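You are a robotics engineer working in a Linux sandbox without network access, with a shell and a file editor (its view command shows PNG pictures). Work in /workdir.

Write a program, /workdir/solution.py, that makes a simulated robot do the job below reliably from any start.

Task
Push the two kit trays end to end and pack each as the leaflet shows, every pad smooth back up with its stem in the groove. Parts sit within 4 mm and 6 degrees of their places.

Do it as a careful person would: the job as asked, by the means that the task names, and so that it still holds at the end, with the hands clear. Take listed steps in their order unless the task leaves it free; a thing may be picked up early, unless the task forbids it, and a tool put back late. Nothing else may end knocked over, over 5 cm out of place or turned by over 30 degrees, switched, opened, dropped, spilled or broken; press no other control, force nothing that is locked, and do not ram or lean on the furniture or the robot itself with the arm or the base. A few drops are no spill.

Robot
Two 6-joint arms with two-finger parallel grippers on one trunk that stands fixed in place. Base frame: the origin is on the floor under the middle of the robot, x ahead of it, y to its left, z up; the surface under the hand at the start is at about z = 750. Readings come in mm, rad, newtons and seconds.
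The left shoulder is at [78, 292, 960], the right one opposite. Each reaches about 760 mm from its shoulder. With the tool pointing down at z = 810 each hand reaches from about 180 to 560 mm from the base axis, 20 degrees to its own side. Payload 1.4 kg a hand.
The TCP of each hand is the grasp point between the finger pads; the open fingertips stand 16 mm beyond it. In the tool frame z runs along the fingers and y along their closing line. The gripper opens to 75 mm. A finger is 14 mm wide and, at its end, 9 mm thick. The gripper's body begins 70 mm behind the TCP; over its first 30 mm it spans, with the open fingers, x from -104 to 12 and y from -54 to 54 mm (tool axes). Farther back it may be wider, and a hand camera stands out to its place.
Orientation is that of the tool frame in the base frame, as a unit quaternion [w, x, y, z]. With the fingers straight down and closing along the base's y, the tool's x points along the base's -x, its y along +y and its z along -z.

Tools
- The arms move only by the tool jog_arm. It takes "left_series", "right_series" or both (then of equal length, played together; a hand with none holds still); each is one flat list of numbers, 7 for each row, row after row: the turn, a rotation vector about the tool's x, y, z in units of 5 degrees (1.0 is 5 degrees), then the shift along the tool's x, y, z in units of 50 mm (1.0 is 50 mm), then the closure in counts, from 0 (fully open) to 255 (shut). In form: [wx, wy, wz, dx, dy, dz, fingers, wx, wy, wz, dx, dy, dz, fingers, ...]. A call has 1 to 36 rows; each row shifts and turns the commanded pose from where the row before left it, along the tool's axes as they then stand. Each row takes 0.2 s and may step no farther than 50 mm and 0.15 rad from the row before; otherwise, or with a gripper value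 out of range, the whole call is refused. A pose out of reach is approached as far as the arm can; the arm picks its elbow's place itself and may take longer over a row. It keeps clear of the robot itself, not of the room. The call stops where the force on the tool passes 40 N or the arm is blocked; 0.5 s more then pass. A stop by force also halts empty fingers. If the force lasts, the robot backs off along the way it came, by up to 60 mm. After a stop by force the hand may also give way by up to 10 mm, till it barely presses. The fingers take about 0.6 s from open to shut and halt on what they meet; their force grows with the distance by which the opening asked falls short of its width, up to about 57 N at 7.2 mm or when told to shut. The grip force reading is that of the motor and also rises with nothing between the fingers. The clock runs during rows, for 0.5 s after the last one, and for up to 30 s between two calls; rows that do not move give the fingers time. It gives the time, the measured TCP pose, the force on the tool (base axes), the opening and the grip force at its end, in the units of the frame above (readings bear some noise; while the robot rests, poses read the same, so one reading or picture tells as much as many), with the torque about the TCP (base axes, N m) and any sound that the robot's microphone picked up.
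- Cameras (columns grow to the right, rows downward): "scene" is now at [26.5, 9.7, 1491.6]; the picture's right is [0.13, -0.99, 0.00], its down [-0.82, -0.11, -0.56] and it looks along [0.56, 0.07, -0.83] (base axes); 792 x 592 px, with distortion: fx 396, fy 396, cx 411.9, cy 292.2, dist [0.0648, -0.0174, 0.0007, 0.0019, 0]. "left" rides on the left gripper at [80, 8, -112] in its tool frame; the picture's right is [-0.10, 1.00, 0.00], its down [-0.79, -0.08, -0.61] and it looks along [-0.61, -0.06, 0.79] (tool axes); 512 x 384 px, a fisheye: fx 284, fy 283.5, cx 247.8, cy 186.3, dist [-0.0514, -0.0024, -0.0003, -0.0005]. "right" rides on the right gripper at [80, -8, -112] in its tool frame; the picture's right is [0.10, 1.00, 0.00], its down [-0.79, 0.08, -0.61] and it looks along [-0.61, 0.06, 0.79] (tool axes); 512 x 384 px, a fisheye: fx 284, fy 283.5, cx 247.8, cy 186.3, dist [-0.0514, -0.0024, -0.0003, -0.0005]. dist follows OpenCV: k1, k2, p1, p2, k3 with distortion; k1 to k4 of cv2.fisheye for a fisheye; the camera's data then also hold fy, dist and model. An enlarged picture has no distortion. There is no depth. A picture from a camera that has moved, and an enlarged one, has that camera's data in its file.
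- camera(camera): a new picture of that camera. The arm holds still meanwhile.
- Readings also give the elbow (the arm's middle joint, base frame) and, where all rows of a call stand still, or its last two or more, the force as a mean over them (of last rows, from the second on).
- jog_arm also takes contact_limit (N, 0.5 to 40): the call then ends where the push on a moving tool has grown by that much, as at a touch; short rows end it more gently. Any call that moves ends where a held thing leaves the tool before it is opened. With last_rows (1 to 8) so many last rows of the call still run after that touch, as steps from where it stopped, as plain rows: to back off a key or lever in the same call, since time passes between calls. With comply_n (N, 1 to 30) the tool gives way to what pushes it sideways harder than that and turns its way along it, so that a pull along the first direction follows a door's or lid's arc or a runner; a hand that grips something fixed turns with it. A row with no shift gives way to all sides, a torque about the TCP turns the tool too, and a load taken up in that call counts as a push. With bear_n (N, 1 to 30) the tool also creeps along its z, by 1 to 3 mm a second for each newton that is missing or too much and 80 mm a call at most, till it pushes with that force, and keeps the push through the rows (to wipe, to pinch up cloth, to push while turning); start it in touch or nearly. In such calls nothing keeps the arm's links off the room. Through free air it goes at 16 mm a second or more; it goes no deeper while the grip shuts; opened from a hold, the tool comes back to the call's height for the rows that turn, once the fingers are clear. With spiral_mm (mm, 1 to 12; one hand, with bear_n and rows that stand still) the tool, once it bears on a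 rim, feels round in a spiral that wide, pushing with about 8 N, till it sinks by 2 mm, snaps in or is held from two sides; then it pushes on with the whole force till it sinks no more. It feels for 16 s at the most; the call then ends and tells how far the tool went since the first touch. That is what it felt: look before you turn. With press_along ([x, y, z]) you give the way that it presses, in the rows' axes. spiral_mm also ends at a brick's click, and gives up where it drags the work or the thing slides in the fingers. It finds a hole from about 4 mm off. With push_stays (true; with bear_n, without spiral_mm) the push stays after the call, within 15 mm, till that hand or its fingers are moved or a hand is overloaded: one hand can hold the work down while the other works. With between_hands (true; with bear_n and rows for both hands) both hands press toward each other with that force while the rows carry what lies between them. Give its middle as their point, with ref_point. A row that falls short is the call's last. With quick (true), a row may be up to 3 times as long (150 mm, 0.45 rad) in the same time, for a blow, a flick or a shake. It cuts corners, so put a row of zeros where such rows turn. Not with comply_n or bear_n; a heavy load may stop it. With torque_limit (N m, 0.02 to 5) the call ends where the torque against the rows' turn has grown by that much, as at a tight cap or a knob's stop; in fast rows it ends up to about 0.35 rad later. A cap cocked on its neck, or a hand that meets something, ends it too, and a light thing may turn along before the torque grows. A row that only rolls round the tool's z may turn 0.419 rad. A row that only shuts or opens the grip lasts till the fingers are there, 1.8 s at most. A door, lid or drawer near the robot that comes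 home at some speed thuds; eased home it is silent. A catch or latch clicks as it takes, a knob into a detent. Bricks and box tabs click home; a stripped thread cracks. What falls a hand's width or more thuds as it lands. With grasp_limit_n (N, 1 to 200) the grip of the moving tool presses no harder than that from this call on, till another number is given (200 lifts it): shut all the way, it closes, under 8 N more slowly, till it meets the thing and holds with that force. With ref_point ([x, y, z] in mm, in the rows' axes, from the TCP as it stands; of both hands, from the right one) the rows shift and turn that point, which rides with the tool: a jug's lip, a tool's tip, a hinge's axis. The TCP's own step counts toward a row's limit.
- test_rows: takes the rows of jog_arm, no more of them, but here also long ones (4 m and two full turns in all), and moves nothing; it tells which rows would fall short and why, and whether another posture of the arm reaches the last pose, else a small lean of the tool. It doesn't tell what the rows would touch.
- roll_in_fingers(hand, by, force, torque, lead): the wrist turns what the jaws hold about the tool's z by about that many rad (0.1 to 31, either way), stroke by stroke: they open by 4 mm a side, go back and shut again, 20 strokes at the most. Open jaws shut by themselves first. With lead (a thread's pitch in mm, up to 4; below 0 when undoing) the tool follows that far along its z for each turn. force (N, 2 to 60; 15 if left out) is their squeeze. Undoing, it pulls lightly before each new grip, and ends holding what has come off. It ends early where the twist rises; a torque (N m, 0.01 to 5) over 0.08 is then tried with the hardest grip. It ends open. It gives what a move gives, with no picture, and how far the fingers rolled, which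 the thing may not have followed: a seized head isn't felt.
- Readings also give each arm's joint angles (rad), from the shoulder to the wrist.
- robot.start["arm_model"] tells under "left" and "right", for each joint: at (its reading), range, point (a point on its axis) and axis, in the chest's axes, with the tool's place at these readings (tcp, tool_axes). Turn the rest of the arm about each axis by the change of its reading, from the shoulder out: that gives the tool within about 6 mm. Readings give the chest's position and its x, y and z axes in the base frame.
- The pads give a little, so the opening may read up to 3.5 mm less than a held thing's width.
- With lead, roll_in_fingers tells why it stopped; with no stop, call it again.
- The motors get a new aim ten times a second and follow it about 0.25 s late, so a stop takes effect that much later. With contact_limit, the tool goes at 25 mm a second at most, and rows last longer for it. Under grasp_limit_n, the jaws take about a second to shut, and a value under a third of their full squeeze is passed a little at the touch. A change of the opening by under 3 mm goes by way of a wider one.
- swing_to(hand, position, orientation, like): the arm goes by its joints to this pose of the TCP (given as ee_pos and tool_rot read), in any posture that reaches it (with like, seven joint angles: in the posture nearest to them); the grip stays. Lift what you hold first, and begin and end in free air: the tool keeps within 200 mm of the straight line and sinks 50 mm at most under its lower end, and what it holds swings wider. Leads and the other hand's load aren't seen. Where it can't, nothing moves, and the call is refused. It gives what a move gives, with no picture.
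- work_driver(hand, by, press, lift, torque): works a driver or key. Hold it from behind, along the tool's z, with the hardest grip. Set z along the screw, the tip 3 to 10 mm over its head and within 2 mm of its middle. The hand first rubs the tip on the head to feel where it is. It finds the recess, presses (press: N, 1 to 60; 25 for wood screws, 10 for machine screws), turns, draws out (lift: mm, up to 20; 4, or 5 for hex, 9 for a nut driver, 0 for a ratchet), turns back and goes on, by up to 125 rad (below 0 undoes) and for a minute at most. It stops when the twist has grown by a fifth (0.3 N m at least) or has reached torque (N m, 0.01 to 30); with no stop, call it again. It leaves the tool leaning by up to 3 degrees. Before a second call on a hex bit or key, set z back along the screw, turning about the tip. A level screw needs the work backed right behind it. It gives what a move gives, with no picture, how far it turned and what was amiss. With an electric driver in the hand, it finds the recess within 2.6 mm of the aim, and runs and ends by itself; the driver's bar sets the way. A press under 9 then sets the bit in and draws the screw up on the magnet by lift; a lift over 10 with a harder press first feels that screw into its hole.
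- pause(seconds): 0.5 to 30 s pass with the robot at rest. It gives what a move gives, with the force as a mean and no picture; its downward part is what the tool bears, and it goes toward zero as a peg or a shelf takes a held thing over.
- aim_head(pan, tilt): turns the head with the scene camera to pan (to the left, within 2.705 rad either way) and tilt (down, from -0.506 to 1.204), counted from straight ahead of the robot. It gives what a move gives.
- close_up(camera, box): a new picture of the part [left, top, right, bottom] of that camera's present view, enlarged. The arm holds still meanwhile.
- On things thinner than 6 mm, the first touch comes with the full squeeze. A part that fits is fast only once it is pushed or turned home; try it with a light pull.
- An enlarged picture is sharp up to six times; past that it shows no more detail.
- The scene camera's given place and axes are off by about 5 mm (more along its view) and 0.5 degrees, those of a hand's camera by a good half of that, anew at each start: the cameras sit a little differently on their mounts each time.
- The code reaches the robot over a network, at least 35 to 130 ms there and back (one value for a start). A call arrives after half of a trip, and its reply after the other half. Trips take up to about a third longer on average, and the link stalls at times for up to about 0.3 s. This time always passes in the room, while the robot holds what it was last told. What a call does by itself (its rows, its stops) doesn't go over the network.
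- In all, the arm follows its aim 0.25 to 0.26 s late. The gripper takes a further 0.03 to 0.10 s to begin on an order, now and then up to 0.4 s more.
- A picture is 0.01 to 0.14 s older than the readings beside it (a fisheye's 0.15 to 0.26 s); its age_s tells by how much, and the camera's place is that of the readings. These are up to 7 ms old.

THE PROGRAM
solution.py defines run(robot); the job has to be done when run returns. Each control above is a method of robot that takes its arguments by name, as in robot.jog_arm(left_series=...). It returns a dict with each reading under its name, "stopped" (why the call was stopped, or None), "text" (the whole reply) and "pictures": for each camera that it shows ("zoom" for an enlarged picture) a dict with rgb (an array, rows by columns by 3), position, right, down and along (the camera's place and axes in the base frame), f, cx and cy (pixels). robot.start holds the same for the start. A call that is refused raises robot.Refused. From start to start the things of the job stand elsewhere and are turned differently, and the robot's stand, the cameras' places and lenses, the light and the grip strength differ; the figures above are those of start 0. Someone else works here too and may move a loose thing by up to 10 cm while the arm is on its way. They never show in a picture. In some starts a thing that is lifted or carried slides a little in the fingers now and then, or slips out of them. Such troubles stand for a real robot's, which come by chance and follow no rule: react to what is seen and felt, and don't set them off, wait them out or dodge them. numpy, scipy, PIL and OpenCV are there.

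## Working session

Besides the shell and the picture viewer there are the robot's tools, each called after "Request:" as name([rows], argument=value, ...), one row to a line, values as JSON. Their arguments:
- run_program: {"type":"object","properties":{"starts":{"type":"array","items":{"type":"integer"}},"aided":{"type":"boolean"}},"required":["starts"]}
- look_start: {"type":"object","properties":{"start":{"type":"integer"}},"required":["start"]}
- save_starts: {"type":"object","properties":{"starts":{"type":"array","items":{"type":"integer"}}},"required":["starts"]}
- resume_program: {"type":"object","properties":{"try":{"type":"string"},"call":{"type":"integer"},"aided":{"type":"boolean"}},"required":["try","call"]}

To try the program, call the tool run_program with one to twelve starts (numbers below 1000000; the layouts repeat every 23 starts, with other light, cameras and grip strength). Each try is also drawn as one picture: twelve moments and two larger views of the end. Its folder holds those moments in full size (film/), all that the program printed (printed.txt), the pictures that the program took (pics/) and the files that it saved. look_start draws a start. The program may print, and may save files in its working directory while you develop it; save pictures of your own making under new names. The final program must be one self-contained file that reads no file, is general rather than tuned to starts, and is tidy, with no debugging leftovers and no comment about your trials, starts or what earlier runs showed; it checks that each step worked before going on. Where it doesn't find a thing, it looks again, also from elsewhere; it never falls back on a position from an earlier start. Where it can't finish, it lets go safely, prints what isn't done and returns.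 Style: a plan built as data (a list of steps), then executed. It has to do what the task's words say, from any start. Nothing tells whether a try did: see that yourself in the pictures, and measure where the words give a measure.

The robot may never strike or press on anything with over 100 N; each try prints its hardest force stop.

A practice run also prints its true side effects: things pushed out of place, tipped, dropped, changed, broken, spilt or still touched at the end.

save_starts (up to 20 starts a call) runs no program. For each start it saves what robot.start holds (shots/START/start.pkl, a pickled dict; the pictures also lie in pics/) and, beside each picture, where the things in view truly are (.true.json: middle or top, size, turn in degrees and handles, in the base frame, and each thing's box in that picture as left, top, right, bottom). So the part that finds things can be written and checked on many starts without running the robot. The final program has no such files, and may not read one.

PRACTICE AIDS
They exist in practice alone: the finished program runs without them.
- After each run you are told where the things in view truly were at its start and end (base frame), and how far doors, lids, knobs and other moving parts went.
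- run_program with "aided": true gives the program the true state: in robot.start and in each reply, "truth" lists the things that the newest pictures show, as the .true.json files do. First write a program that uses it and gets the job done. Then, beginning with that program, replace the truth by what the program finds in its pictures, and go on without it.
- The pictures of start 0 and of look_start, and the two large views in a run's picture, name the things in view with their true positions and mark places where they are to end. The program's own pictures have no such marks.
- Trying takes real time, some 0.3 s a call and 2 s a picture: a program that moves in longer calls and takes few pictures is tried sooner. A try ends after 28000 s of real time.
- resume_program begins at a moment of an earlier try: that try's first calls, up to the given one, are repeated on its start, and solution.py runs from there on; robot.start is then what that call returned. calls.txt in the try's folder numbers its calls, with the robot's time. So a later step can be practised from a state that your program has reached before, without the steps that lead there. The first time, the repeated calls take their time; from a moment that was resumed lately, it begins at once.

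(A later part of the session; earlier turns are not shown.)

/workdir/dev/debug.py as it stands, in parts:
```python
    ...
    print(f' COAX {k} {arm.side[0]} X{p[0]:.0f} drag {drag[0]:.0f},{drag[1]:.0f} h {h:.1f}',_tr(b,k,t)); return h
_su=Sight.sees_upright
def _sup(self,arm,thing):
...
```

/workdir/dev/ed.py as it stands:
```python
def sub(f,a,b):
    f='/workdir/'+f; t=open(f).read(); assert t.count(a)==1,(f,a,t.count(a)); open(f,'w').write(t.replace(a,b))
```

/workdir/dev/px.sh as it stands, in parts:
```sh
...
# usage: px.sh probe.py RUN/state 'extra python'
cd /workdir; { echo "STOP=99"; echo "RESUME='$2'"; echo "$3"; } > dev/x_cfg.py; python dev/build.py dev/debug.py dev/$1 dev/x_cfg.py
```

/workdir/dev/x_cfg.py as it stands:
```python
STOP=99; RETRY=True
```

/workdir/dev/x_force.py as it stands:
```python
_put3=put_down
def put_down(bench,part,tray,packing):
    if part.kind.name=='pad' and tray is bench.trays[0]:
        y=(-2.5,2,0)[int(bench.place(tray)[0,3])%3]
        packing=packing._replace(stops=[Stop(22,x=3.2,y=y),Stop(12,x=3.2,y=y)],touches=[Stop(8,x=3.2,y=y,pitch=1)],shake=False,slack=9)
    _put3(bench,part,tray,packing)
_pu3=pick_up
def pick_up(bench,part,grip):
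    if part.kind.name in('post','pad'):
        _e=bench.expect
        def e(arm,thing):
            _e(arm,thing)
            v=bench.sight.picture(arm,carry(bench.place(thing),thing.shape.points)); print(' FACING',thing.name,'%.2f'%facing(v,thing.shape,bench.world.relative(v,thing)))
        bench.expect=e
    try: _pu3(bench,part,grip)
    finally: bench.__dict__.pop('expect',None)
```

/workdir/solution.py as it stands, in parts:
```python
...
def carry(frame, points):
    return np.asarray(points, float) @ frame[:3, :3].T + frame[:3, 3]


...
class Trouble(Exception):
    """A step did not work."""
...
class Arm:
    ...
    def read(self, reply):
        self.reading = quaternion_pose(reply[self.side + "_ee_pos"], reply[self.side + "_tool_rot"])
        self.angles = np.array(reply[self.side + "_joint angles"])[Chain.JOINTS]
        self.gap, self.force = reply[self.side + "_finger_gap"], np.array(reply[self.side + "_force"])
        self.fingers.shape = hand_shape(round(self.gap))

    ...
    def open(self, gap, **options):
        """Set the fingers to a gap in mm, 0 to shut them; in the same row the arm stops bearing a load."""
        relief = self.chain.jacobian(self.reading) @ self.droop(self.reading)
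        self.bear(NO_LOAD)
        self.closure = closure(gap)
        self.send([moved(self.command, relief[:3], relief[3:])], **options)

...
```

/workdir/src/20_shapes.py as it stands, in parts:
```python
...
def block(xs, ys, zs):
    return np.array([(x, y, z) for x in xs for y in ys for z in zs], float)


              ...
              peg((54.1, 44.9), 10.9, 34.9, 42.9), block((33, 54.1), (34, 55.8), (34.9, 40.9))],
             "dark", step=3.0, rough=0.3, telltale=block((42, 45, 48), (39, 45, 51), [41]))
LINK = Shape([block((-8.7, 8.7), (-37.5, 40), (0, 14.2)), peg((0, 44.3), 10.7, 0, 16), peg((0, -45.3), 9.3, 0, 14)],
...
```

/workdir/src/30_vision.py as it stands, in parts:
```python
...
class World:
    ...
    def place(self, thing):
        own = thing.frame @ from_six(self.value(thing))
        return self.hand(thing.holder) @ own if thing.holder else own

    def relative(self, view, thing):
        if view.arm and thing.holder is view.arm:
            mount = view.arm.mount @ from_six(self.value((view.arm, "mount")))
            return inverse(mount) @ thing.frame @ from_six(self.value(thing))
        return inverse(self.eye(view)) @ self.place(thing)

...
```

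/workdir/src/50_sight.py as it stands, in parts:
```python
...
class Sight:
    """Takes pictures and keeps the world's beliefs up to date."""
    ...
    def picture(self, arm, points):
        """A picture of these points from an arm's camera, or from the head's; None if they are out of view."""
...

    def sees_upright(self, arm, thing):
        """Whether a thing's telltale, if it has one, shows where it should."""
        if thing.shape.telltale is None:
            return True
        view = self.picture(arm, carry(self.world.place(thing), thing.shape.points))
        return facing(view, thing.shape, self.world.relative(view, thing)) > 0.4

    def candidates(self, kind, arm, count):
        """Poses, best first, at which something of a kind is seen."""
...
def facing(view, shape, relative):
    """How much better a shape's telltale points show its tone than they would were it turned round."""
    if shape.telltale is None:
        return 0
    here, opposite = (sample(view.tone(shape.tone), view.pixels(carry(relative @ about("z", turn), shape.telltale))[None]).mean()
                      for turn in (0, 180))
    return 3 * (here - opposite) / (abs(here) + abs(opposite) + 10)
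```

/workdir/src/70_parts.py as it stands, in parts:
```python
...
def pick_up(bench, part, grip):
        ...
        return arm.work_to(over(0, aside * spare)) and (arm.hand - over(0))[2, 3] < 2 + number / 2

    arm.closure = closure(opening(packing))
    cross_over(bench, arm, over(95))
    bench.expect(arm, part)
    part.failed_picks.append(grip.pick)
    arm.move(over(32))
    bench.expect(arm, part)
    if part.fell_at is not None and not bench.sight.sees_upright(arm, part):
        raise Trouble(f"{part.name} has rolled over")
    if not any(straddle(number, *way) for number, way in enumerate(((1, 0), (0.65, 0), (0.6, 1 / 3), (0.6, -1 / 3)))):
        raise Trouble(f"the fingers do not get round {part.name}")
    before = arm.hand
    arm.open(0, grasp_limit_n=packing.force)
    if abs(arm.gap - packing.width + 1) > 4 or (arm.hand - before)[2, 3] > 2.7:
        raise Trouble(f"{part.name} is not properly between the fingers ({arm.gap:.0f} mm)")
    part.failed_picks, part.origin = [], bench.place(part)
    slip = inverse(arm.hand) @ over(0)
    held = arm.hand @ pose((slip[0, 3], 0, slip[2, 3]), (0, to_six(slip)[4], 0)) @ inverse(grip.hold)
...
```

Request:
run_program(starts=[47,48,50,51,52,53,54,55,56,57,60,62], aided=true)

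```text
start 47: the program ran to its end; ended at 233 s after 125 calls; force stops 0; side effects: none; picture: runs/078_start47/film.png
truly, at the start (base frame, mm): kit post middle [568.0, 99.0, 804.0], turned 0.0 degrees; kit link arm middle [321.0, -417.0, 764.0], turned -90.0 degrees; kit charging pad middle [402.0, 349.0, 788.0], turned -90.0 degrees; kit screw pouch middle [526.0, -425.0, 771.0], turned -92.0 degrees; kit cable bundle middle [419.0, -421.0, 764.0], turned -94.0 degrees; kit tray middle [401.0, -201.0, 801.0], turned -80.0 degrees; kit post middle [568.0, -146.0, 804.0], turned 0.0 degrees; kit link arm middle [369.0, -419.0, 764.0], turned -93.0 degrees; kit charging pad middle [547.0, 343.0, 788.0], turned -95.0 degrees; kit screw pouch middle [576.0, -427.0, 771.0], turned -92.0 degrees; kit cable bundle middle [475.0, -423.0, 764.0], turned -91.0 degrees; kit tray middle [388.0, 130.0, 801.0], turned -90.0 degrees; pad rest middle [475.0, 346.0, 767.0], turned -93.0 degrees; small parts board middle [441.0, -422.0, 759.0], turned -92.0 degrees; post rest middle [558.0, -25.0, 775.0], turned -90.0 degrees; leaflet middle [715.0, -20.0, 1017.0], turned -90.0 degrees
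truly, at the end (base frame, mm): kit post middle [568.0, 99.0, 804.0], turned 0.0 degrees; kit link arm middle [321.0, -417.0, 764.0], turned -90.0 degrees; kit charging pad middle [402.0, 349.0, 788.0], turned -90.0 degrees; kit screw pouch middle [526.0, -425.0, 771.0], turned -92.0 degrees; kit cable bundle middle [419.0, -421.0, 764.0], turned -94.0 degrees; kit tray middle [401.0, -201.0, 801.0], turned -80.0 degrees; kit post middle [568.0, -146.0, 804.0], turned 0.0 degrees; kit link arm middle [369.0, -419.0, 764.0], turned -93.0 degrees; kit charging pad middle [547.0, 343.0, 788.0], turned -95.0 degrees; kit screw pouch middle [576.0, -427.0, 771.0], turned -92.0 degrees; kit cable bundle middle [475.0, -423.0, 764.0], turned -91.0 degrees; kit tray middle [388.0, 130.0, 801.0], turned -90.0 degrees; small parts board middle [441.0, -422.0, 759.0], turned -92.0 degrees; pad rest middle [475.0, 346.0, 767.0], turned -93.0 degrees
VISION missed 2 post head
VISION missed 2 post hand
VISION missed 2 post hand
VISION missed 2 post hand
VISION missed 2 post hand
VISION missed 2 post head
VISION missed 2 post hand
VISION missed 2 post hand
VISION missed 2 post hand
VISION missed 2 post hand
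VISION missed 2 post head
VISION missed 2 post hand
VISION missed 2 post hand
VISION missed 2 post hand
VISION missed 2 post hand
VISION missed 2 post head
VISION missed 2 post hand
VISION missed 2 post hand
VISION missed 2 post hand
VISION missed 2 post hand
VISION missed 2 post head
VISION missed 2 post hand
VISION missed 2 post hand
VISION missed 2 post hand
VISION missed 2 post hand
FAILED find everything
== end call 125 t 232 real 386

start 48: the program ran to its end; ended at 229 s after 128 calls; force stops 0; side effects: none; picture: runs/078_start48/film.png
truly, at the start (base frame, mm): kit post middle [568.0, -1.0, 804.0], turned 0.0 degrees; kit link arm middle [319.0, -545.0, 764.0], turned -87.0 degrees; kit charging pad middle [375.0, 267.0, 788.0], turned -65.0 degrees; kit screw pouch middle [524.0, -542.0, 771.0], turned -89.0 degrees; kit cable bundle middle [417.0, -544.0, 764.0], turned -91.0 degrees; kit tray middle [385.0, -310.0, 801.0], turned -79.0 degrees; kit post middle [568.0, -246.0, 804.0], turned 0.0 degrees; kit link arm middle [367.0, -544.0, 764.0], turned -90.0 degrees; kit charging pad middle [509.0, 322.0, 788.0], turned -70.0 degrees; kit screw pouch middle [574.0, -542.0, 771.0], turned -89.0 degrees; kit cable bundle middle [473.0, -543.0, 764.0], turned -88.0 degrees; kit tray middle [387.0, 4.0, 801.0], turned -86.0 degrees; pad rest middle [442.0, 295.0, 767.0], turned -68.0 degrees; post rest middle [558.0, -125.0, 775.0], turned -90.0 degrees; leaflet middle [715.0, -120.0, 1017.0], turned -90.0 degrees; small parts board middle [439.0, -544.0, 759.0], turned -89.0 degrees
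truly, at the end (base frame, mm): kit post middle [568.0, -1.0, 804.0], turned 0.0 degrees; kit link arm middle [319.0, -545.0, 764.0], turned -87.0 degrees; kit charging pad middle [375.0, 267.0, 788.0], turned -65.0 degrees; kit screw pouch middle [524.0, -542.0, 771.0], turned -89.0 degrees; kit cable bundle middle [417.0, -544.0, 764.0], turned -91.0 degrees; kit tray middle [385.0, -310.0, 801.0], turned -79.0 degrees; kit post middle [568.0, -246.0, 804.0], turned 0.0 degrees; kit link arm middle [367.0, -544.0, 764.0], turned -90.0 degrees; kit charging pad middle [509.0, 322.0, 788.0], turned -70.0 degrees; kit screw pouch middle [574.0, -542.0, 771.0], turned -89.0 degrees; kit cable bundle middle [473.0, -543.0, 764.0], turned -88.0 degrees; kit tray middle [387.0, 4.0, 801.0], turned -86.0 degrees; small parts board middle [439.0, -544.0, 759.0], turned -89.0 degrees; pad rest middle [442.0, 295.0, 767.0], turned -68.0 degrees
VISION missed 2 post head
VISION missed 2 post hand
VISION missed 2 post hand
VISION missed 2 post hand
VISION missed 2 post hand
VISION missed 2 post head
VISION missed 2 post hand
VISION missed 2 post hand
VISION missed 2 post hand
VISION missed 2 post hand
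VISION missed 2 post head
VISION missed 2 post hand
VISION missed 2 post hand
VISION missed 2 post hand
VISION missed 2 post hand
VISION missed 2 post head
VISION missed 2 post hand
VISION missed 2 post hand
VISION missed 2 post hand
VISION missed 2 post hand
VISION missed 2 post head
VISION missed 2 post hand
VISION missed 2 post hand
VISION missed 2 post hand
VISION missed 2 post hand
FAILED find everything
== end call 128 t 228 real 387

start 50: the program ran to its end; ended at 240 s after 128 calls; force stops 0; side effects: none; picture: runs/078_start50/film.png
truly, at the start (base frame, mm): kit post middle [618.0, 149.0, 804.0], turned 0.0 degrees; kit link arm middle [371.0, -383.0, 764.0], turned -89.0 degrees; kit charging pad middle [419.0, 352.0, 788.0], turned -79.0 degrees; kit screw pouch middle [576.0, -387.0, 771.0], turned -91.0 degrees; kit cable bundle middle [469.0, -385.0, 764.0], turned -93.0 degrees; kit tray middle [433.0, -137.0, 801.0], turned -77.0 degrees; kit post middle [618.0, -96.0, 804.0], turned 0.0 degrees; kit link arm middle [420.0, -383.0, 764.0], turned -92.0 degrees; kit charging pad middle [562.0, 374.0, 788.0], turned -84.0 degrees; kit screw pouch middle [626.0, -387.0, 771.0], turned -91.0 degrees; kit cable bundle middle [525.0, -386.0, 764.0], turned -90.0 degrees; kit tray middle [449.0, 147.0, 801.0], turned 83.0 degrees; small parts board middle [491.0, -385.0, 759.0], turned -91.0 degrees; pad rest middle [491.0, 363.0, 767.0], turned -82.0 degrees; post rest middle [608.0, 25.0, 775.0], turned -90.0 degrees
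truly, at the end (base frame, mm): kit post middle [618.0, 149.0, 804.0], turned 0.0 degrees; kit link arm middle [371.0, -383.0, 764.0], turned -89.0 degrees; kit charging pad middle [419.0, 352.0, 788.0], turned -79.0 degrees; kit screw pouch middle [576.0, -387.0, 771.0], turned -91.0 degrees; kit cable bundle middle [469.0, -385.0, 764.0], turned -93.0 degrees; kit tray middle [433.0, -137.0, 801.0], turned -77.0 degrees; kit post middle [618.0, -96.0, 804.0], turned 0.0 degrees; kit link arm middle [420.0, -383.0, 764.0], turned -92.0 degrees; kit charging pad middle [562.0, 374.0, 788.0], turned -84.0 degrees; kit screw pouch middle [626.0, -387.0, 771.0], turned -91.0 degrees; kit cable bundle middle [525.0, -386.0, 764.0], turned -90.0 degrees; kit tray middle [449.0, 147.0, 801.0], turned 83.0 degrees; small parts board middle [491.0, -385.0, 759.0], turned -91.0 degrees; pad rest middle [491.0, 363.0, 767.0], turned -82.0 degrees
VISION missed 2 post head
VISION missed 1 post hand
VISION missed 1 post hand
VISION missed 1 post hand
VISION missed 1 post hand
VISION missed 1 post head
VISION missed 1 post hand
VISION missed 1 post hand
VISION missed 1 post hand
VISION missed 1 post hand
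VISION missed 1 post head
VISION missed 1 post hand
VISION missed 1 post hand
VISION missed 1 post hand
VISION missed 1 post hand
VISION missed 1 post head
VISION missed 1 post hand
VISION missed 1 post hand
VISION missed 1 post hand
VISION missed 1 post hand
VISION missed 1 post head
VISION missed 1 post hand
VISION missed 1 post hand
VISION missed 1 post hand
VISION missed 1 post hand
FAILED find everything
== end call 128 t 239 real 391

start 51: the program ran to its end; ended at 227 s after 121 calls; force stops 0; side effects: none; picture: runs/078_start51/film.png
truly, at the start (base frame, mm): kit post middle [518.0, 49.0, 804.0], turned 0.0 degrees; kit link arm middle [287.0, -462.0, 764.0], turned -93.0 degrees; kit charging pad middle [333.0, 330.0, 788.0], turned -97.0 degrees; kit screw pouch middle [491.0, -481.0, 771.0], turned -95.0 degrees; kit cable bundle middle [384.0, -471.0, 764.0], turned -97.0 degrees; kit tray middle [324.0, -230.0, 801.0], turned -82.0 degrees; kit post middle [518.0, -196.0, 804.0], turned 0.0 degrees; kit link arm middle [335.0, -466.0, 764.0], turned -96.0 degrees; kit charging pad middle [477.0, 306.0, 788.0], turned -102.0 degrees; kit screw pouch middle [541.0, -485.0, 771.0], turned -95.0 degrees; kit cable bundle middle [440.0, -476.0, 764.0], turned -94.0 degrees; kit tray middle [338.0, 80.0, 801.0], turned -90.0 degrees; post rest middle [508.0, -75.0, 775.0], turned -90.0 degrees; leaflet middle [669.0, -59.0, 1017.0], turned -89.0 degrees; pad rest middle [406.0, 318.0, 767.0], turned -100.0 degrees; small parts board middle [406.0, -473.0, 759.0], turned -95.0 degrees
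truly, at the end (base frame, mm): kit post middle [518.0, 49.0, 804.0], turned 0.0 degrees; kit link arm middle [287.0, -462.0, 764.0], turned -93.0 degrees; kit charging pad middle [333.0, 330.0, 788.0], turned -97.0 degrees; kit screw pouch middle [491.0, -481.0, 771.0], turned -95.0 degrees; kit cable bundle middle [384.0, -471.0, 764.0], turned -97.0 degrees; kit tray middle [324.0, -230.0, 801.0], turned -82.0 degrees; kit post middle [518.0, -196.0, 804.0], turned 0.0 degrees; kit link arm middle [335.0, -466.0, 764.0], turned -96.0 degrees; kit charging pad middle [477.0, 306.0, 788.0], turned -102.0 degrees; kit screw pouch middle [541.0, -485.0, 771.0], turned -95.0 degrees; kit cable bundle middle [440.0, -476.0, 764.0], turned -94.0 degrees; kit tray middle [338.0, 80.0, 801.0], turned -90.0 degrees; small parts board middle [406.0, -473.0, 759.0], turned -95.0 degrees; pad rest middle [406.0, 318.0, 767.0], turned -100.0 degrees
VISION missed 2 post head
VISION missed 1 post hand
VISION missed 1 post hand
VISION missed 1 post hand
VISION missed 1 post hand
VISION missed 1 post head
VISION missed 1 post hand
VISION missed 1 post hand
VISION missed 1 post hand
VISION missed 1 post hand
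VISION missed 1 post head
VISION missed 1 post hand
VISION missed 1 post hand
VISION missed 1 post hand
VISION missed 1 post hand
VISION missed 1 post head
VISION missed 1 post hand
VISION missed 1 post hand
VISION missed 1 post hand
VISION missed 1 post hand
VISION missed 1 post head
VISION missed 1 post hand
VISION missed 1 post hand
VISION missed 1 post hand
VISION missed 1 post hand
FAILED find everything
== end call 121 t 227 real 378

start 52: the program ran to its end; ended at 240 s after 125 calls; force stops 0; side effects: none; picture: runs/078_start52/film.png
truly, at the start (base frame, mm): kit post middle [568.0, 49.0, 804.0], turned 0.0 degrees; kit link arm middle [322.0, -461.0, 764.0], turned 85.0 degrees; kit charging pad middle [392.0, 323.0, 788.0], turned -86.0 degrees; kit screw pouch middle [524.0, -441.0, 771.0], turned -88.0 degrees; kit cable bundle middle [423.0, -429.0, 764.0], turned 94.0 degrees; kit tray middle [393.0, -209.0, 801.0], turned -82.0 degrees; kit post middle [568.0, -196.0, 804.0], turned 0.0 degrees; kit link arm middle [368.0, -446.0, 764.0], turned -89.0 degrees; kit charging pad middle [537.0, 327.0, 788.0], turned -91.0 degrees; kit screw pouch middle [574.0, -439.0, 771.0], turned -88.0 degrees; kit cable bundle middle [473.0, -443.0, 764.0], turned -87.0 degrees; kit tray middle [385.0, 94.0, 801.0], turned -102.0 degrees; post rest middle [558.0, -75.0, 775.0], turned -90.0 degrees; pad rest middle [465.0, 325.0, 767.0], turned -89.0 degrees; small parts board middle [440.0, -444.0, 759.0], turned -88.0 degrees; leaflet middle [715.0, -70.0, 1017.0], turned -90.0 degrees
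truly, at the end (base frame, mm): kit post middle [568.0, 49.0, 804.0], turned 0.0 degrees; kit link arm middle [322.0, -461.0, 764.0], turned 85.0 degrees; kit charging pad middle [392.0, 323.0, 788.0], turned -86.0 degrees; kit screw pouch middle [524.0, -441.0, 771.0], turned -88.0 degrees; kit cable bundle middle [423.0, -429.0, 764.0], turned 94.0 degrees; kit tray middle [393.0, -209.0, 801.0], turned -82.0 degrees; kit post middle [568.0, -196.0, 804.0], turned 0.0 degrees; kit link arm middle [368.0, -446.0, 764.0], turned -89.0 degrees; kit charging pad middle [537.0, 327.0, 788.0], turned -91.0 degrees; kit screw pouch middle [574.0, -439.0, 771.0], turned -88.0 degrees; kit cable bundle middle [473.0, -443.0, 764.0], turned -87.0 degrees; kit tray middle [385.0, 94.0, 801.0], turned -102.0 degrees; small parts board middle [440.0, -444.0, 759.0], turned -88.0 degrees; pad rest middle [465.0, 325.0, 767.0], turned -89.0 degrees
VISION missed 2 post head
VISION missed 2 post hand
VISION missed 2 post hand
VISION missed 2 post hand
VISION missed 2 post hand
VISION missed 2 post head
VISION missed 2 post hand
VISION missed 2 post hand
VISION missed 2 post hand
VISION missed 2 post hand
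VISION missed 2 post head
VISION missed 2 post hand
VISION missed 2 post hand
VISION missed 2 post hand
VISION missed 2 post hand
VISION missed 2 post head
VISION missed 2 post hand
VISION missed 2 post hand
VISION missed 2 post hand
VISION missed 2 post hand
VISION missed 2 post head
VISION missed 2 post hand
VISION missed 2 post hand
VISION missed 2 post hand
VISION missed 2 post hand
FAILED find everything
== end call 125 t 240 real 389

start 53: the program ran to its end; ended at 227 s after 124 calls; force stops 0; side effects: none; picture: runs/078_start53/film.png
truly, at the start (base frame, mm): kit post middle [518.0, 49.0, 804.0], turned 0.0 degrees; kit link arm middle [272.0, -480.0, 764.0], turned -92.0 degrees; kit charging pad middle [347.0, 339.0, 788.0], turned -101.0 degrees; kit screw pouch middle [477.0, -494.0, 771.0], turned -94.0 degrees; kit cable bundle middle [370.0, -487.0, 764.0], turned -96.0 degrees; kit tray middle [360.0, -229.0, 801.0], turned -91.0 degrees; kit post middle [518.0, -196.0, 804.0], turned 0.0 degrees; kit link arm middle [320.0, -483.0, 764.0], turned -95.0 degrees; kit charging pad middle [488.0, 305.0, 788.0], turned -106.0 degrees; kit screw pouch middle [526.0, -498.0, 771.0], turned -94.0 degrees; kit cable bundle middle [420.0, -513.0, 764.0], turned 74.0 degrees; kit tray middle [338.0, 80.0, 801.0], turned -90.0 degrees; post rest middle [508.0, -75.0, 775.0], turned -90.0 degrees; leaflet middle [662.0, -77.0, 1017.0], turned -90.0 degrees; small parts board middle [392.0, -489.0, 759.0], turned -94.0 degrees; pad rest middle [418.0, 322.0, 767.0], turned -104.0 degrees
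truly, at the end (base frame, mm): kit post middle [518.0, 49.0, 804.0], turned 0.0 degrees; kit link arm middle [272.0, -480.0, 764.0], turned -92.0 degrees; kit charging pad middle [347.0, 339.0, 788.0], turned -101.0 degrees; kit screw pouch middle [477.0, -494.0, 771.0], turned -94.0 degrees; kit cable bundle middle [370.0, -487.0, 764.0], turned -96.0 degrees; kit tray middle [360.0, -229.0, 801.0], turned -91.0 degrees; kit post middle [518.0, -196.0, 804.0], turned 0.0 degrees; kit link arm middle [320.0, -483.0, 764.0], turned -95.0 degrees; kit charging pad middle [488.0, 305.0, 788.0], turned -106.0 degrees; kit screw pouch middle [526.0, -498.0, 771.0], turned -94.0 degrees; kit cable bundle middle [420.0, -513.0, 764.0], turned 74.0 degrees; kit tray middle [338.0, 80.0, 801.0], turned -90.0 degrees; small parts board middle [392.0, -489.0, 759.0], turned -94.0 degrees; pad rest middle [418.0, 322.0, 767.0], turned -104.0 degrees
VISION missed 2 post head
VISION missed 2 post hand
VISION missed 2 post hand
VISION missed 2 post hand
VISION missed 2 post hand
VISION missed 2 post head
VISION missed 2 post hand
VISION missed 2 post hand
VISION missed 2 post hand
VISION missed 2 post hand
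VISION missed 2 post head
VISION missed 2 post hand
VISION missed 2 post hand
VISION missed 2 post hand
VISION missed 2 post hand
VISION missed 2 post head
VISION missed 2 post hand
VISION missed 2 post hand
VISION missed 2 post hand
VISION missed 2 post hand
VISION missed 2 post head
VISION missed 2 post hand
VISION missed 2 post hand
VISION missed 2 post hand
VISION missed 2 post hand
FAILED find everything
== end call 124 t 227 real 372

start 54: the program ran to its end; ended at 229 s after 126 calls; force stops 0; side effects: none; picture: runs/078_start54/film.png
truly, at the start (base frame, mm): kit post middle [568.0, 49.0, 804.0], turned 0.0 degrees; kit link arm middle [327.0, -457.0, 764.0], turned -98.0 degrees; kit charging pad middle [401.0, 310.0, 788.0], turned -84.0 degrees; kit screw pouch middle [529.0, -492.0, 771.0], turned -100.0 degrees; kit cable bundle middle [423.0, -474.0, 764.0], turned -102.0 degrees; kit tray middle [416.0, -172.0, 801.0], turned -93.0 degrees; kit post middle [568.0, -196.0, 804.0], turned 0.0 degrees; kit link arm middle [374.0, -465.0, 764.0], turned -101.0 degrees; kit charging pad middle [545.0, 318.0, 788.0], turned -89.0 degrees; kit screw pouch middle [578.0, -501.0, 771.0], turned -100.0 degrees; kit cable bundle middle [478.0, -484.0, 764.0], turned -99.0 degrees; kit tray middle [350.0, 106.0, 801.0], turned 91.0 degrees; post rest middle [558.0, -75.0, 775.0], turned -90.0 degrees; pad rest middle [474.0, 314.0, 767.0], turned -87.0 degrees; small parts board middle [445.0, -478.0, 759.0], turned -100.0 degrees
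truly, at the end (base frame, mm): kit post middle [568.0, 49.0, 804.0], turned 0.0 degrees; kit link arm middle [327.0, -457.0, 764.0], turned -98.0 degrees; kit charging pad middle [401.0, 310.0, 788.0], turned -84.0 degrees; kit screw pouch middle [529.0, -492.0, 771.0], turned -100.0 degrees; kit cable bundle middle [423.0, -474.0, 764.0], turned -102.0 degrees; kit tray middle [416.0, -172.0, 801.0], turned -93.0 degrees; kit post middle [568.0, -196.0, 804.0], turned 0.0 degrees; kit link arm middle [374.0, -465.0, 764.0], turned -101.0 degrees; kit charging pad middle [545.0, 318.0, 788.0], turned -89.0 degrees; kit screw pouch middle [578.0, -501.0, 771.0], turned -100.0 degrees; kit cable bundle middle [478.0, -484.0, 764.0], turned -99.0 degrees; kit tray middle [350.0, 106.0, 801.0], turned 91.0 degrees; small parts board middle [445.0, -478.0, 759.0], turned -100.0 degrees; pad rest middle [474.0, 314.0, 767.0], turned -87.0 degrees
VISION missed 2 post head
VISION missed 2 post hand
VISION missed 2 post hand
VISION missed 2 post hand
VISION missed 2 post hand
VISION missed 2 post head
VISION missed 2 post hand
VISION missed 2 post hand
VISION missed 2 post hand
VISION missed 2 post hand
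VISION missed 2 post head
VISION missed 2 post hand
VISION missed 2 post hand
VISION missed 2 post hand
VISION missed 2 post hand
VISION missed 2 post head
VISION missed 2 post hand
VISION missed 2 post hand
VISION missed 2 post hand
VISION missed 2 post hand
VISION missed 2 post head
VISION missed 2 post hand
VISION missed 2 post hand
VISION missed 2 post hand
VISION missed 2 post hand
FAILED find everything
== end call 126 t 229 real 382

start 55: the program ran to its end; ended at 243 s after 135 calls; force stops 0; side effects: none; picture: runs/078_start55/film.png
truly, at the start (base frame, mm): kit post middle [568.0, 199.0, 804.0], turned 0.0 degrees; kit link arm middle [319.0, -352.0, 764.0], turned -84.0 degrees; kit charging pad middle [379.0, 477.0, 788.0], turned -82.0 degrees; kit screw pouch middle [524.0, -338.0, 771.0], turned -86.0 degrees; kit cable bundle middle [417.0, -345.0, 764.0], turned -88.0 degrees; kit tray middle [371.0, -44.0, 801.0], turned -105.0 degrees; kit post middle [568.0, -46.0, 804.0], turned 0.0 degrees; kit link arm middle [367.0, -348.0, 764.0], turned -87.0 degrees; kit charging pad middle [524.0, 490.0, 788.0], turned -87.0 degrees; kit screw pouch middle [574.0, -335.0, 771.0], turned -86.0 degrees; kit cable bundle middle [473.0, -342.0, 764.0], turned -85.0 degrees; kit tray middle [388.0, 230.0, 801.0], turned -90.0 degrees; small parts board middle [439.0, -344.0, 759.0], turned -86.0 degrees; post rest middle [558.0, 75.0, 775.0], turned -90.0 degrees; leaflet middle [715.0, 80.0, 1017.0], turned -90.0 degrees; pad rest middle [452.0, 483.0, 767.0], turned -85.0 degrees
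truly, at the end (base frame, mm): kit post middle [568.0, 199.0, 804.0], turned 0.0 degrees; kit link arm middle [319.0, -352.0, 764.0], turned -84.0 degrees; kit charging pad middle [379.0, 477.0, 788.0], turned -82.0 degrees; kit screw pouch middle [524.0, -338.0, 771.0], turned -86.0 degrees; kit cable bundle middle [417.0, -345.0, 764.0], turned -88.0 degrees; kit tray middle [371.0, -44.0, 801.0], turned -105.0 degrees; kit post middle [568.0, -46.0, 804.0], turned 0.0 degrees; kit link arm middle [367.0, -348.0, 764.0], turned -87.0 degrees; kit charging pad middle [524.0, 490.0, 788.0], turned -87.0 degrees; kit screw pouch middle [574.0, -335.0, 771.0], turned -86.0 degrees; kit cable bundle middle [473.0, -342.0, 764.0], turned -85.0 degrees; kit tray middle [388.0, 230.0, 801.0], turned -90.0 degrees; pad rest middle [452.0, 483.0, 767.0], turned -85.0 degrees; small parts board middle [439.0, -344.0, 759.0], turned -86.0 degrees
VISION missed 2 post head
VISION missed 2 post hand
VISION missed 2 post hand
VISION missed 2 post hand
VISION missed 2 post hand
VISION missed 2 post head
VISION missed 2 post hand
VISION missed 2 post hand
VISION missed 2 post hand
VISION missed 2 post hand
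VISION missed 2 post head
VISION missed 2 post hand
VISION missed 2 post hand
VISION missed 2 post hand
VISION missed 2 post hand
VISION missed 2 post head
VISION missed 2 post hand
VISION missed 2 post hand
VISION missed 2 post hand
VISION missed 2 post hand
VISION missed 2 post head
VISION missed 2 post hand
VISION missed 2 post hand
VISION missed 2 post hand
VISION missed 2 post hand
FAILED find everything
== end call 135 t 242 real 419

start 56: the program ran to its end; ended at 228 s after 127 calls; force stops 0; side effects: none; picture: runs/078_start56/film.png
truly, at the start (base frame, mm): kit post middle [618.0, 150.0, 804.0], turned 0.0 degrees; kit link arm middle [364.0, -348.0, 764.0], turned -86.0 degrees; kit charging pad middle [444.0, 463.0, 788.0], turned -111.0 degrees; kit screw pouch middle [569.0, -343.0, 771.0], turned -88.0 degrees; kit cable bundle middle [462.0, -346.0, 764.0], turned -90.0 degrees; kit tray middle [444.0, -115.0, 801.0], turned -85.0 degrees; kit post middle [618.0, -95.0, 804.0], turned 0.0 degrees; kit link arm middle [412.0, -347.0, 764.0], turned -89.0 degrees; kit charging pad middle [576.0, 405.0, 788.0], turned -116.0 degrees; kit screw pouch middle [619.0, -342.0, 771.0], turned -88.0 degrees; kit cable bundle middle [518.0, -344.0, 764.0], turned -87.0 degrees; kit tray middle [438.0, 180.0, 801.0], turned -90.0 degrees; small parts board middle [484.0, -345.0, 759.0], turned -88.0 degrees; post rest middle [608.0, 25.0, 775.0], turned -90.0 degrees; pad rest middle [511.0, 434.0, 767.0], turned -114.0 degrees
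truly, at the end (base frame, mm): kit post middle [618.0, 150.0, 804.0], turned 0.0 degrees; kit link arm middle [364.0, -348.0, 764.0], turned -86.0 degrees; kit charging pad middle [444.0, 463.0, 788.0], turned -111.0 degrees; kit screw pouch middle [569.0, -343.0, 771.0], turned -88.0 degrees; kit cable bundle middle [462.0, -346.0, 764.0], turned -90.0 degrees; kit tray middle [444.0, -115.0, 801.0], turned -85.0 degrees; kit post middle [618.0, -95.0, 804.0], turned 0.0 degrees; kit link arm middle [412.0, -347.0, 764.0], turned -89.0 degrees; kit charging pad middle [576.0, 405.0, 788.0], turned -116.0 degrees; kit screw pouch middle [619.0, -342.0, 771.0], turned -88.0 degrees; kit cable bundle middle [518.0, -344.0, 764.0], turned -87.0 degrees; kit tray middle [438.0, 180.0, 801.0], turned -90.0 degrees; pad rest middle [511.0, 434.0, 767.0], turned -114.0 degrees; small parts board middle [484.0, -345.0, 759.0], turned -88.0 degrees
VISION missed 2 post head
VISION missed 1 post hand
VISION missed 1 post hand
VISION missed 1 post hand
VISION missed 1 post hand
VISION missed 1 post head
VISION missed 1 post hand
VISION missed 1 post hand
VISION missed 1 post hand
VISION missed 1 post hand
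VISION missed 1 post head
VISION missed 1 post hand
VISION missed 1 post hand
VISION missed 1 post hand
VISION missed 1 post hand
VISION missed 1 post head
VISION missed 1 post hand
VISION missed 1 post hand
VISION missed 1 post hand
VISION missed 1 post hand
VISION missed 1 post head
VISION missed 1 post hand
VISION missed 1 post hand
VISION missed 1 post hand
VISION missed 1 post hand
FAILED find everything
== end call 127 t 228 real 373

start 57: the program ran to its end; ended at 228 s after 127 calls; force stops 0; side effects: none; picture: runs/078_start57/film.png
truly, at the start (base frame, mm): kit post middle [568.0, -1.0, 804.0], turned 0.0 degrees; kit link arm middle [328.0, -499.0, 764.0], turned -97.0 degrees; kit charging pad middle [363.0, 253.0, 788.0], turned -88.0 degrees; kit screw pouch middle [531.0, -532.0, 771.0], turned -99.0 degrees; kit cable bundle middle [425.0, -515.0, 764.0], turned -101.0 degrees; kit tray middle [393.0, -259.0, 801.0], turned -91.0 degrees; kit post middle [568.0, -246.0, 804.0], turned 0.0 degrees; kit link arm middle [376.0, -506.0, 764.0], turned -100.0 degrees; kit charging pad middle [508.0, 252.0, 788.0], turned -93.0 degrees; kit screw pouch middle [580.0, -540.0, 771.0], turned -99.0 degrees; kit cable bundle middle [480.0, -524.0, 764.0], turned -98.0 degrees; kit tray middle [388.0, 30.0, 801.0], turned -90.0 degrees; small parts board middle [447.0, -518.0, 759.0], turned -99.0 degrees; pad rest middle [436.0, 253.0, 767.0], turned -91.0 degrees; post rest middle [558.0, -125.0, 775.0], turned -90.0 degrees
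truly, at the end (base frame, mm): kit post middle [568.0, -1.0, 804.0], turned 0.0 degrees; kit link arm middle [328.0, -499.0, 764.0], turned -97.0 degrees; kit charging pad middle [363.0, 253.0, 788.0], turned -88.0 degrees; kit screw pouch middle [531.0, -532.0, 771.0], turned -99.0 degrees; kit cable bundle middle [425.0, -515.0, 764.0], turned -101.0 degrees; kit tray middle [393.0, -259.0, 801.0], turned -91.0 degrees; kit post middle [568.0, -246.0, 804.0], turned 0.0 degrees; kit link arm middle [376.0, -506.0, 764.0], turned -100.0 degrees; kit charging pad middle [508.0, 252.0, 788.0], turned -93.0 degrees; kit screw pouch middle [580.0, -540.0, 771.0], turned -99.0 degrees; kit cable bundle middle [480.0, -524.0, 764.0], turned -98.0 degrees; kit tray middle [388.0, 30.0, 801.0], turned -90.0 degrees; small parts board middle [447.0, -518.0, 759.0], turned -99.0 degrees
VISION missed 2 post head
VISION missed 2 post hand
VISION missed 2 post hand
VISION missed 2 post hand
VISION missed 2 post hand
VISION missed 2 post head
VISION missed 2 post hand
VISION missed 2 post hand
VISION missed 2 post hand
VISION missed 2 post hand
VISION missed 2 post head
VISION missed 2 post hand
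VISION missed 2 post hand
VISION missed 2 post hand
VISION missed 2 post hand
VISION missed 2 post head
VISION missed 2 post hand
VISION missed 2 post hand
VISION missed 2 post hand
VISION missed 2 post hand
VISION missed 2 post head
VISION missed 2 post hand
VISION missed 2 post hand
VISION missed 2 post hand
VISION missed 2 post hand
FAILED find everything
== end call 127 t 228 real 389

start 60: the program ran to its end; ended at 232 s after 128 calls; force stops 0; side effects: none; picture: runs/078_start60/film.png
truly, at the start (base frame, mm): kit post middle [568.0, 99.0, 804.0], turned 0.0 degrees; kit link arm middle [341.0, -391.0, 764.0], turned -90.0 degrees; kit charging pad middle [367.0, 382.0, 788.0], turned -79.0 degrees; kit screw pouch middle [546.0, -399.0, 771.0], turned -92.0 degrees; kit cable bundle middle [439.0, -395.0, 764.0], turned -94.0 degrees; kit tray middle [397.0, -136.0, 801.0], turned -80.0 degrees; kit post middle [568.0, -146.0, 804.0], turned 0.0 degrees; kit link arm middle [389.0, -393.0, 764.0], turned -93.0 degrees; kit charging pad middle [511.0, 402.0, 788.0], turned -84.0 degrees; kit screw pouch middle [596.0, -401.0, 771.0], turned -92.0 degrees; kit cable bundle middle [495.0, -397.0, 764.0], turned -91.0 degrees; kit tray middle [401.0, 154.0, 801.0], turned 90.0 degrees; post rest middle [558.0, -25.0, 775.0], turned -90.0 degrees; small parts board middle [461.0, -396.0, 759.0], turned -92.0 degrees; leaflet middle [718.0, -10.0, 1017.0], turned -91.0 degrees; pad rest middle [439.0, 392.0, 767.0], turned -82.0 degrees
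truly, at the end (base frame, mm): kit post middle [568.0, 99.0, 804.0], turned 0.0 degrees; kit link arm middle [341.0, -391.0, 764.0], turned -90.0 degrees; kit charging pad middle [367.0, 382.0, 788.0], turned -79.0 degrees; kit screw pouch middle [546.0, -399.0, 771.0], turned -92.0 degrees; kit cable bundle middle [439.0, -395.0, 764.0], turned -94.0 degrees; kit tray middle [397.0, -136.0, 801.0], turned -80.0 degrees; kit post middle [568.0, -146.0, 804.0], turned 0.0 degrees; kit link arm middle [389.0, -393.0, 764.0], turned -93.0 degrees; kit charging pad middle [511.0, 402.0, 788.0], turned -84.0 degrees; kit screw pouch middle [596.0, -401.0, 771.0], turned -92.0 degrees; kit cable bundle middle [495.0, -397.0, 764.0], turned -91.0 degrees; kit tray middle [401.0, 154.0, 801.0], turned 90.0 degrees; small parts board middle [461.0, -396.0, 759.0], turned -92.0 degrees; pad rest middle [439.0, 392.0, 767.0], turned -82.0 degrees
VISION missed 2 post head
VISION missed 2 post hand
VISION missed 2 post hand
VISION missed 2 post hand
VISION missed 2 post hand
VISION missed 2 post head
VISION missed 2 post hand
VISION missed 2 post hand
VISION missed 2 post hand
VISION missed 2 post hand
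VISION missed 2 post head
VISION missed 2 post hand
VISION missed 2 post hand
VISION missed 2 post hand
VISION missed 2 post hand
VISION missed 2 post head
VISION missed 2 post hand
VISION missed 2 post hand
VISION missed 2 post hand
VISION missed 2 post hand
VISION missed 2 post head
VISION missed 2 post hand
VISION missed 2 post hand
VISION missed 2 post hand
VISION missed 2 post hand
FAILED find everything
== end call 128 t 232 real 398

start 62: the program ran to its end; ended at 239 s after 128 calls; force stops 0; side effects: none; picture: runs/078_start62/film.png
truly, at the start (base frame, mm): kit post middle [618.0, 149.0, 804.0], turned 0.0 degrees; kit link arm middle [388.0, -355.0, 764.0], turned -88.0 degrees; kit charging pad middle [428.0, 395.0, 788.0], turned -71.0 degrees; kit screw pouch middle [593.0, -355.0, 771.0], turned -90.0 degrees; kit cable bundle middle [486.0, -355.0, 764.0], turned -92.0 degrees; kit tray middle [446.0, -120.0, 801.0], turned -82.0 degrees; kit post middle [618.0, -96.0, 804.0], turned 0.0 degrees; kit link arm middle [436.0, -355.0, 764.0], turned -91.0 degrees; kit charging pad middle [567.0, 436.0, 788.0], turned -76.0 degrees; kit screw pouch middle [643.0, -355.0, 771.0], turned -90.0 degrees; kit cable bundle middle [542.0, -355.0, 764.0], turned -89.0 degrees; kit tray middle [438.0, 180.0, 801.0], turned -90.0 degrees; small parts board middle [508.0, -355.0, 759.0], turned -90.0 degrees; pad rest middle [498.0, 416.0, 767.0], turned -74.0 degrees; post rest middle [608.0, 25.0, 775.0], turned -90.0 degrees
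truly, at the end (base frame, mm): kit post middle [618.0, 149.0, 804.0], turned 0.0 degrees; kit link arm middle [388.0, -355.0, 764.0], turned -88.0 degrees; kit charging pad middle [428.0, 395.0, 788.0], turned -71.0 degrees; kit screw pouch middle [593.0, -355.0, 771.0], turned -90.0 degrees; kit cable bundle middle [486.0, -355.0, 764.0], turned -92.0 degrees; kit tray middle [446.0, -120.0, 801.0], turned -82.0 degrees; kit post middle [618.0, -96.0, 804.0], turned 0.0 degrees; kit link arm middle [436.0, -355.0, 764.0], turned -91.0 degrees; kit charging pad middle [567.0, 436.0, 788.0], turned -76.0 degrees; kit screw pouch middle [643.0, -355.0, 771.0], turned -90.0 degrees; kit cable bundle middle [542.0, -355.0, 764.0], turned -89.0 degrees; kit tray middle [438.0, 180.0, 801.0], turned -90.0 degrees; pad rest middle [498.0, 416.0, 767.0], turned -74.0 degrees; small parts board middle [508.0, -355.0, 759.0], turned -90.0 degrees
VISION missed 2 post head
VISION missed 2 post hand
VISION missed 2 post hand
VISION missed 1 post hand
VISION missed 1 post hand
VISION missed 1 post head
VISION missed 1 post hand
VISION missed 1 post hand
VISION missed 1 post hand
VISION missed 1 post hand
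VISION missed 1 post head
VISION missed 1 post hand
VISION missed 1 post hand
VISION missed 1 post hand
VISION missed 1 post hand
VISION missed 1 post head
VISION missed 1 post hand
VISION missed 1 post hand
VISION missed 1 post hand
VISION missed 1 post hand
VISION missed 1 post head
VISION missed 1 post hand
VISION missed 1 post hand
VISION missed 1 post hand
VISION missed 1 post hand
FAILED find everything
== end call 128 t 238 real 383
```

```bash
cd /workdir/dev; python - <<'EOF'
from ed import sub
sub('src/20_shapes.py',', telltale=block((42, 45, 48), (39, 45, 51), [41]))',')')
sub('src/50_sight.py','''    def sees_upright(self, arm, thing):
        """Whether a thing's telltale, if it has one, shows where it should."""
        if thing.shape.telltale is None:
            return True
        view = self.picture(arm, carry(self.world.place(thing), thing.shape.points))
        return facing(view, thing.shape, self.world.relative(view, thing)) > 0.4

''','')
sub('src/70_parts.py','''    if part.fell_at is not None and not bench.sight.sees_upright(arm, part):
        raise Trouble(f"{part.name} has rolled over")
''','')
s=open('debug.py').read(); i=s.index('_su=Sight.sees_upright'); open('debug.py','w').write(s[:i])
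s=open('x_force.py').read(); i=s.index('_pu3='); open('x_force.py','w').write(s[:i])
EOF
cd ..; diff src/20_shapes.py src_bak_4/20_shapes.py; diff src/50_sight.py src_bak_4/50_sight.py; diff src/30_vision.py src_bak_4/30_vision.py; python dev/build.py dev/debug.py dev/x_cfg.py dev/x_force.py; python -m pyflakes solution.py 2>/dev/null | grep -v "redefinition\|imported" | head; tail -14 dev/debug.py | cut -c1-150
```

```text
2140 lines
    if not ps: return 'hidden'
    c,t=ps[0]; e=t['foot_top_z'][1]-t['foot_top_z'][0]; p=math.degrees(math.asin(min(e/72.5,1))-math.atan2(30,66))
    return 'true %.0f,%.0f,%.0f p%.0f y%.0f l%d'%(*(c-(-27.3,-76.7,84.5)),p,wrapped(t['yaw']-k['yaw']-90),t['tilt']-90)
def gauge_pouch(b,arm,part,tray):
    try: o=_gp(b,arm,part,tray); p=o[0]
    except Trouble: print(' GAUGE fail %.2f'%_last.get('score',0),_ptrue(b,tray)); raise
    rel=inverse(b.place(tray))@b.place(part); s=six(rel)
    print(' GAUGE %s %.0f,%.0f,%.0f p%.1f y%.0f l%.0f'%(arm.side[0],*(carry(rel,(0,0,15))-(-27.3,-76.7,84.5)),p,s[5],s[3]),'s%.2f'%_last['score'],_ptr
_coax=coax
def coax(arm,spot,drag=(0,0)):
    h=_coax(arm,spot,drag); b=_B[0]; t=min(b.trays,key=lambda t:np.linalg.norm(b.place(t)[:3,3]-spot))
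    if _rb[0].truth: _rb[0].camera(camera='scene')
    p=carry(inverse(b.place(t)),spot); k='pad' if p[2]>101 else 'post' if 30<p[1]<60 else 'link' if p[1]<0 else 'cable'
    print(f' COAX {k} {arm.side[0]} X{p[0]:.0f} drag {drag[0]:.0f},{drag[1]:.0f} h {h:.1f}',_tr(b,k,t)); return h
```

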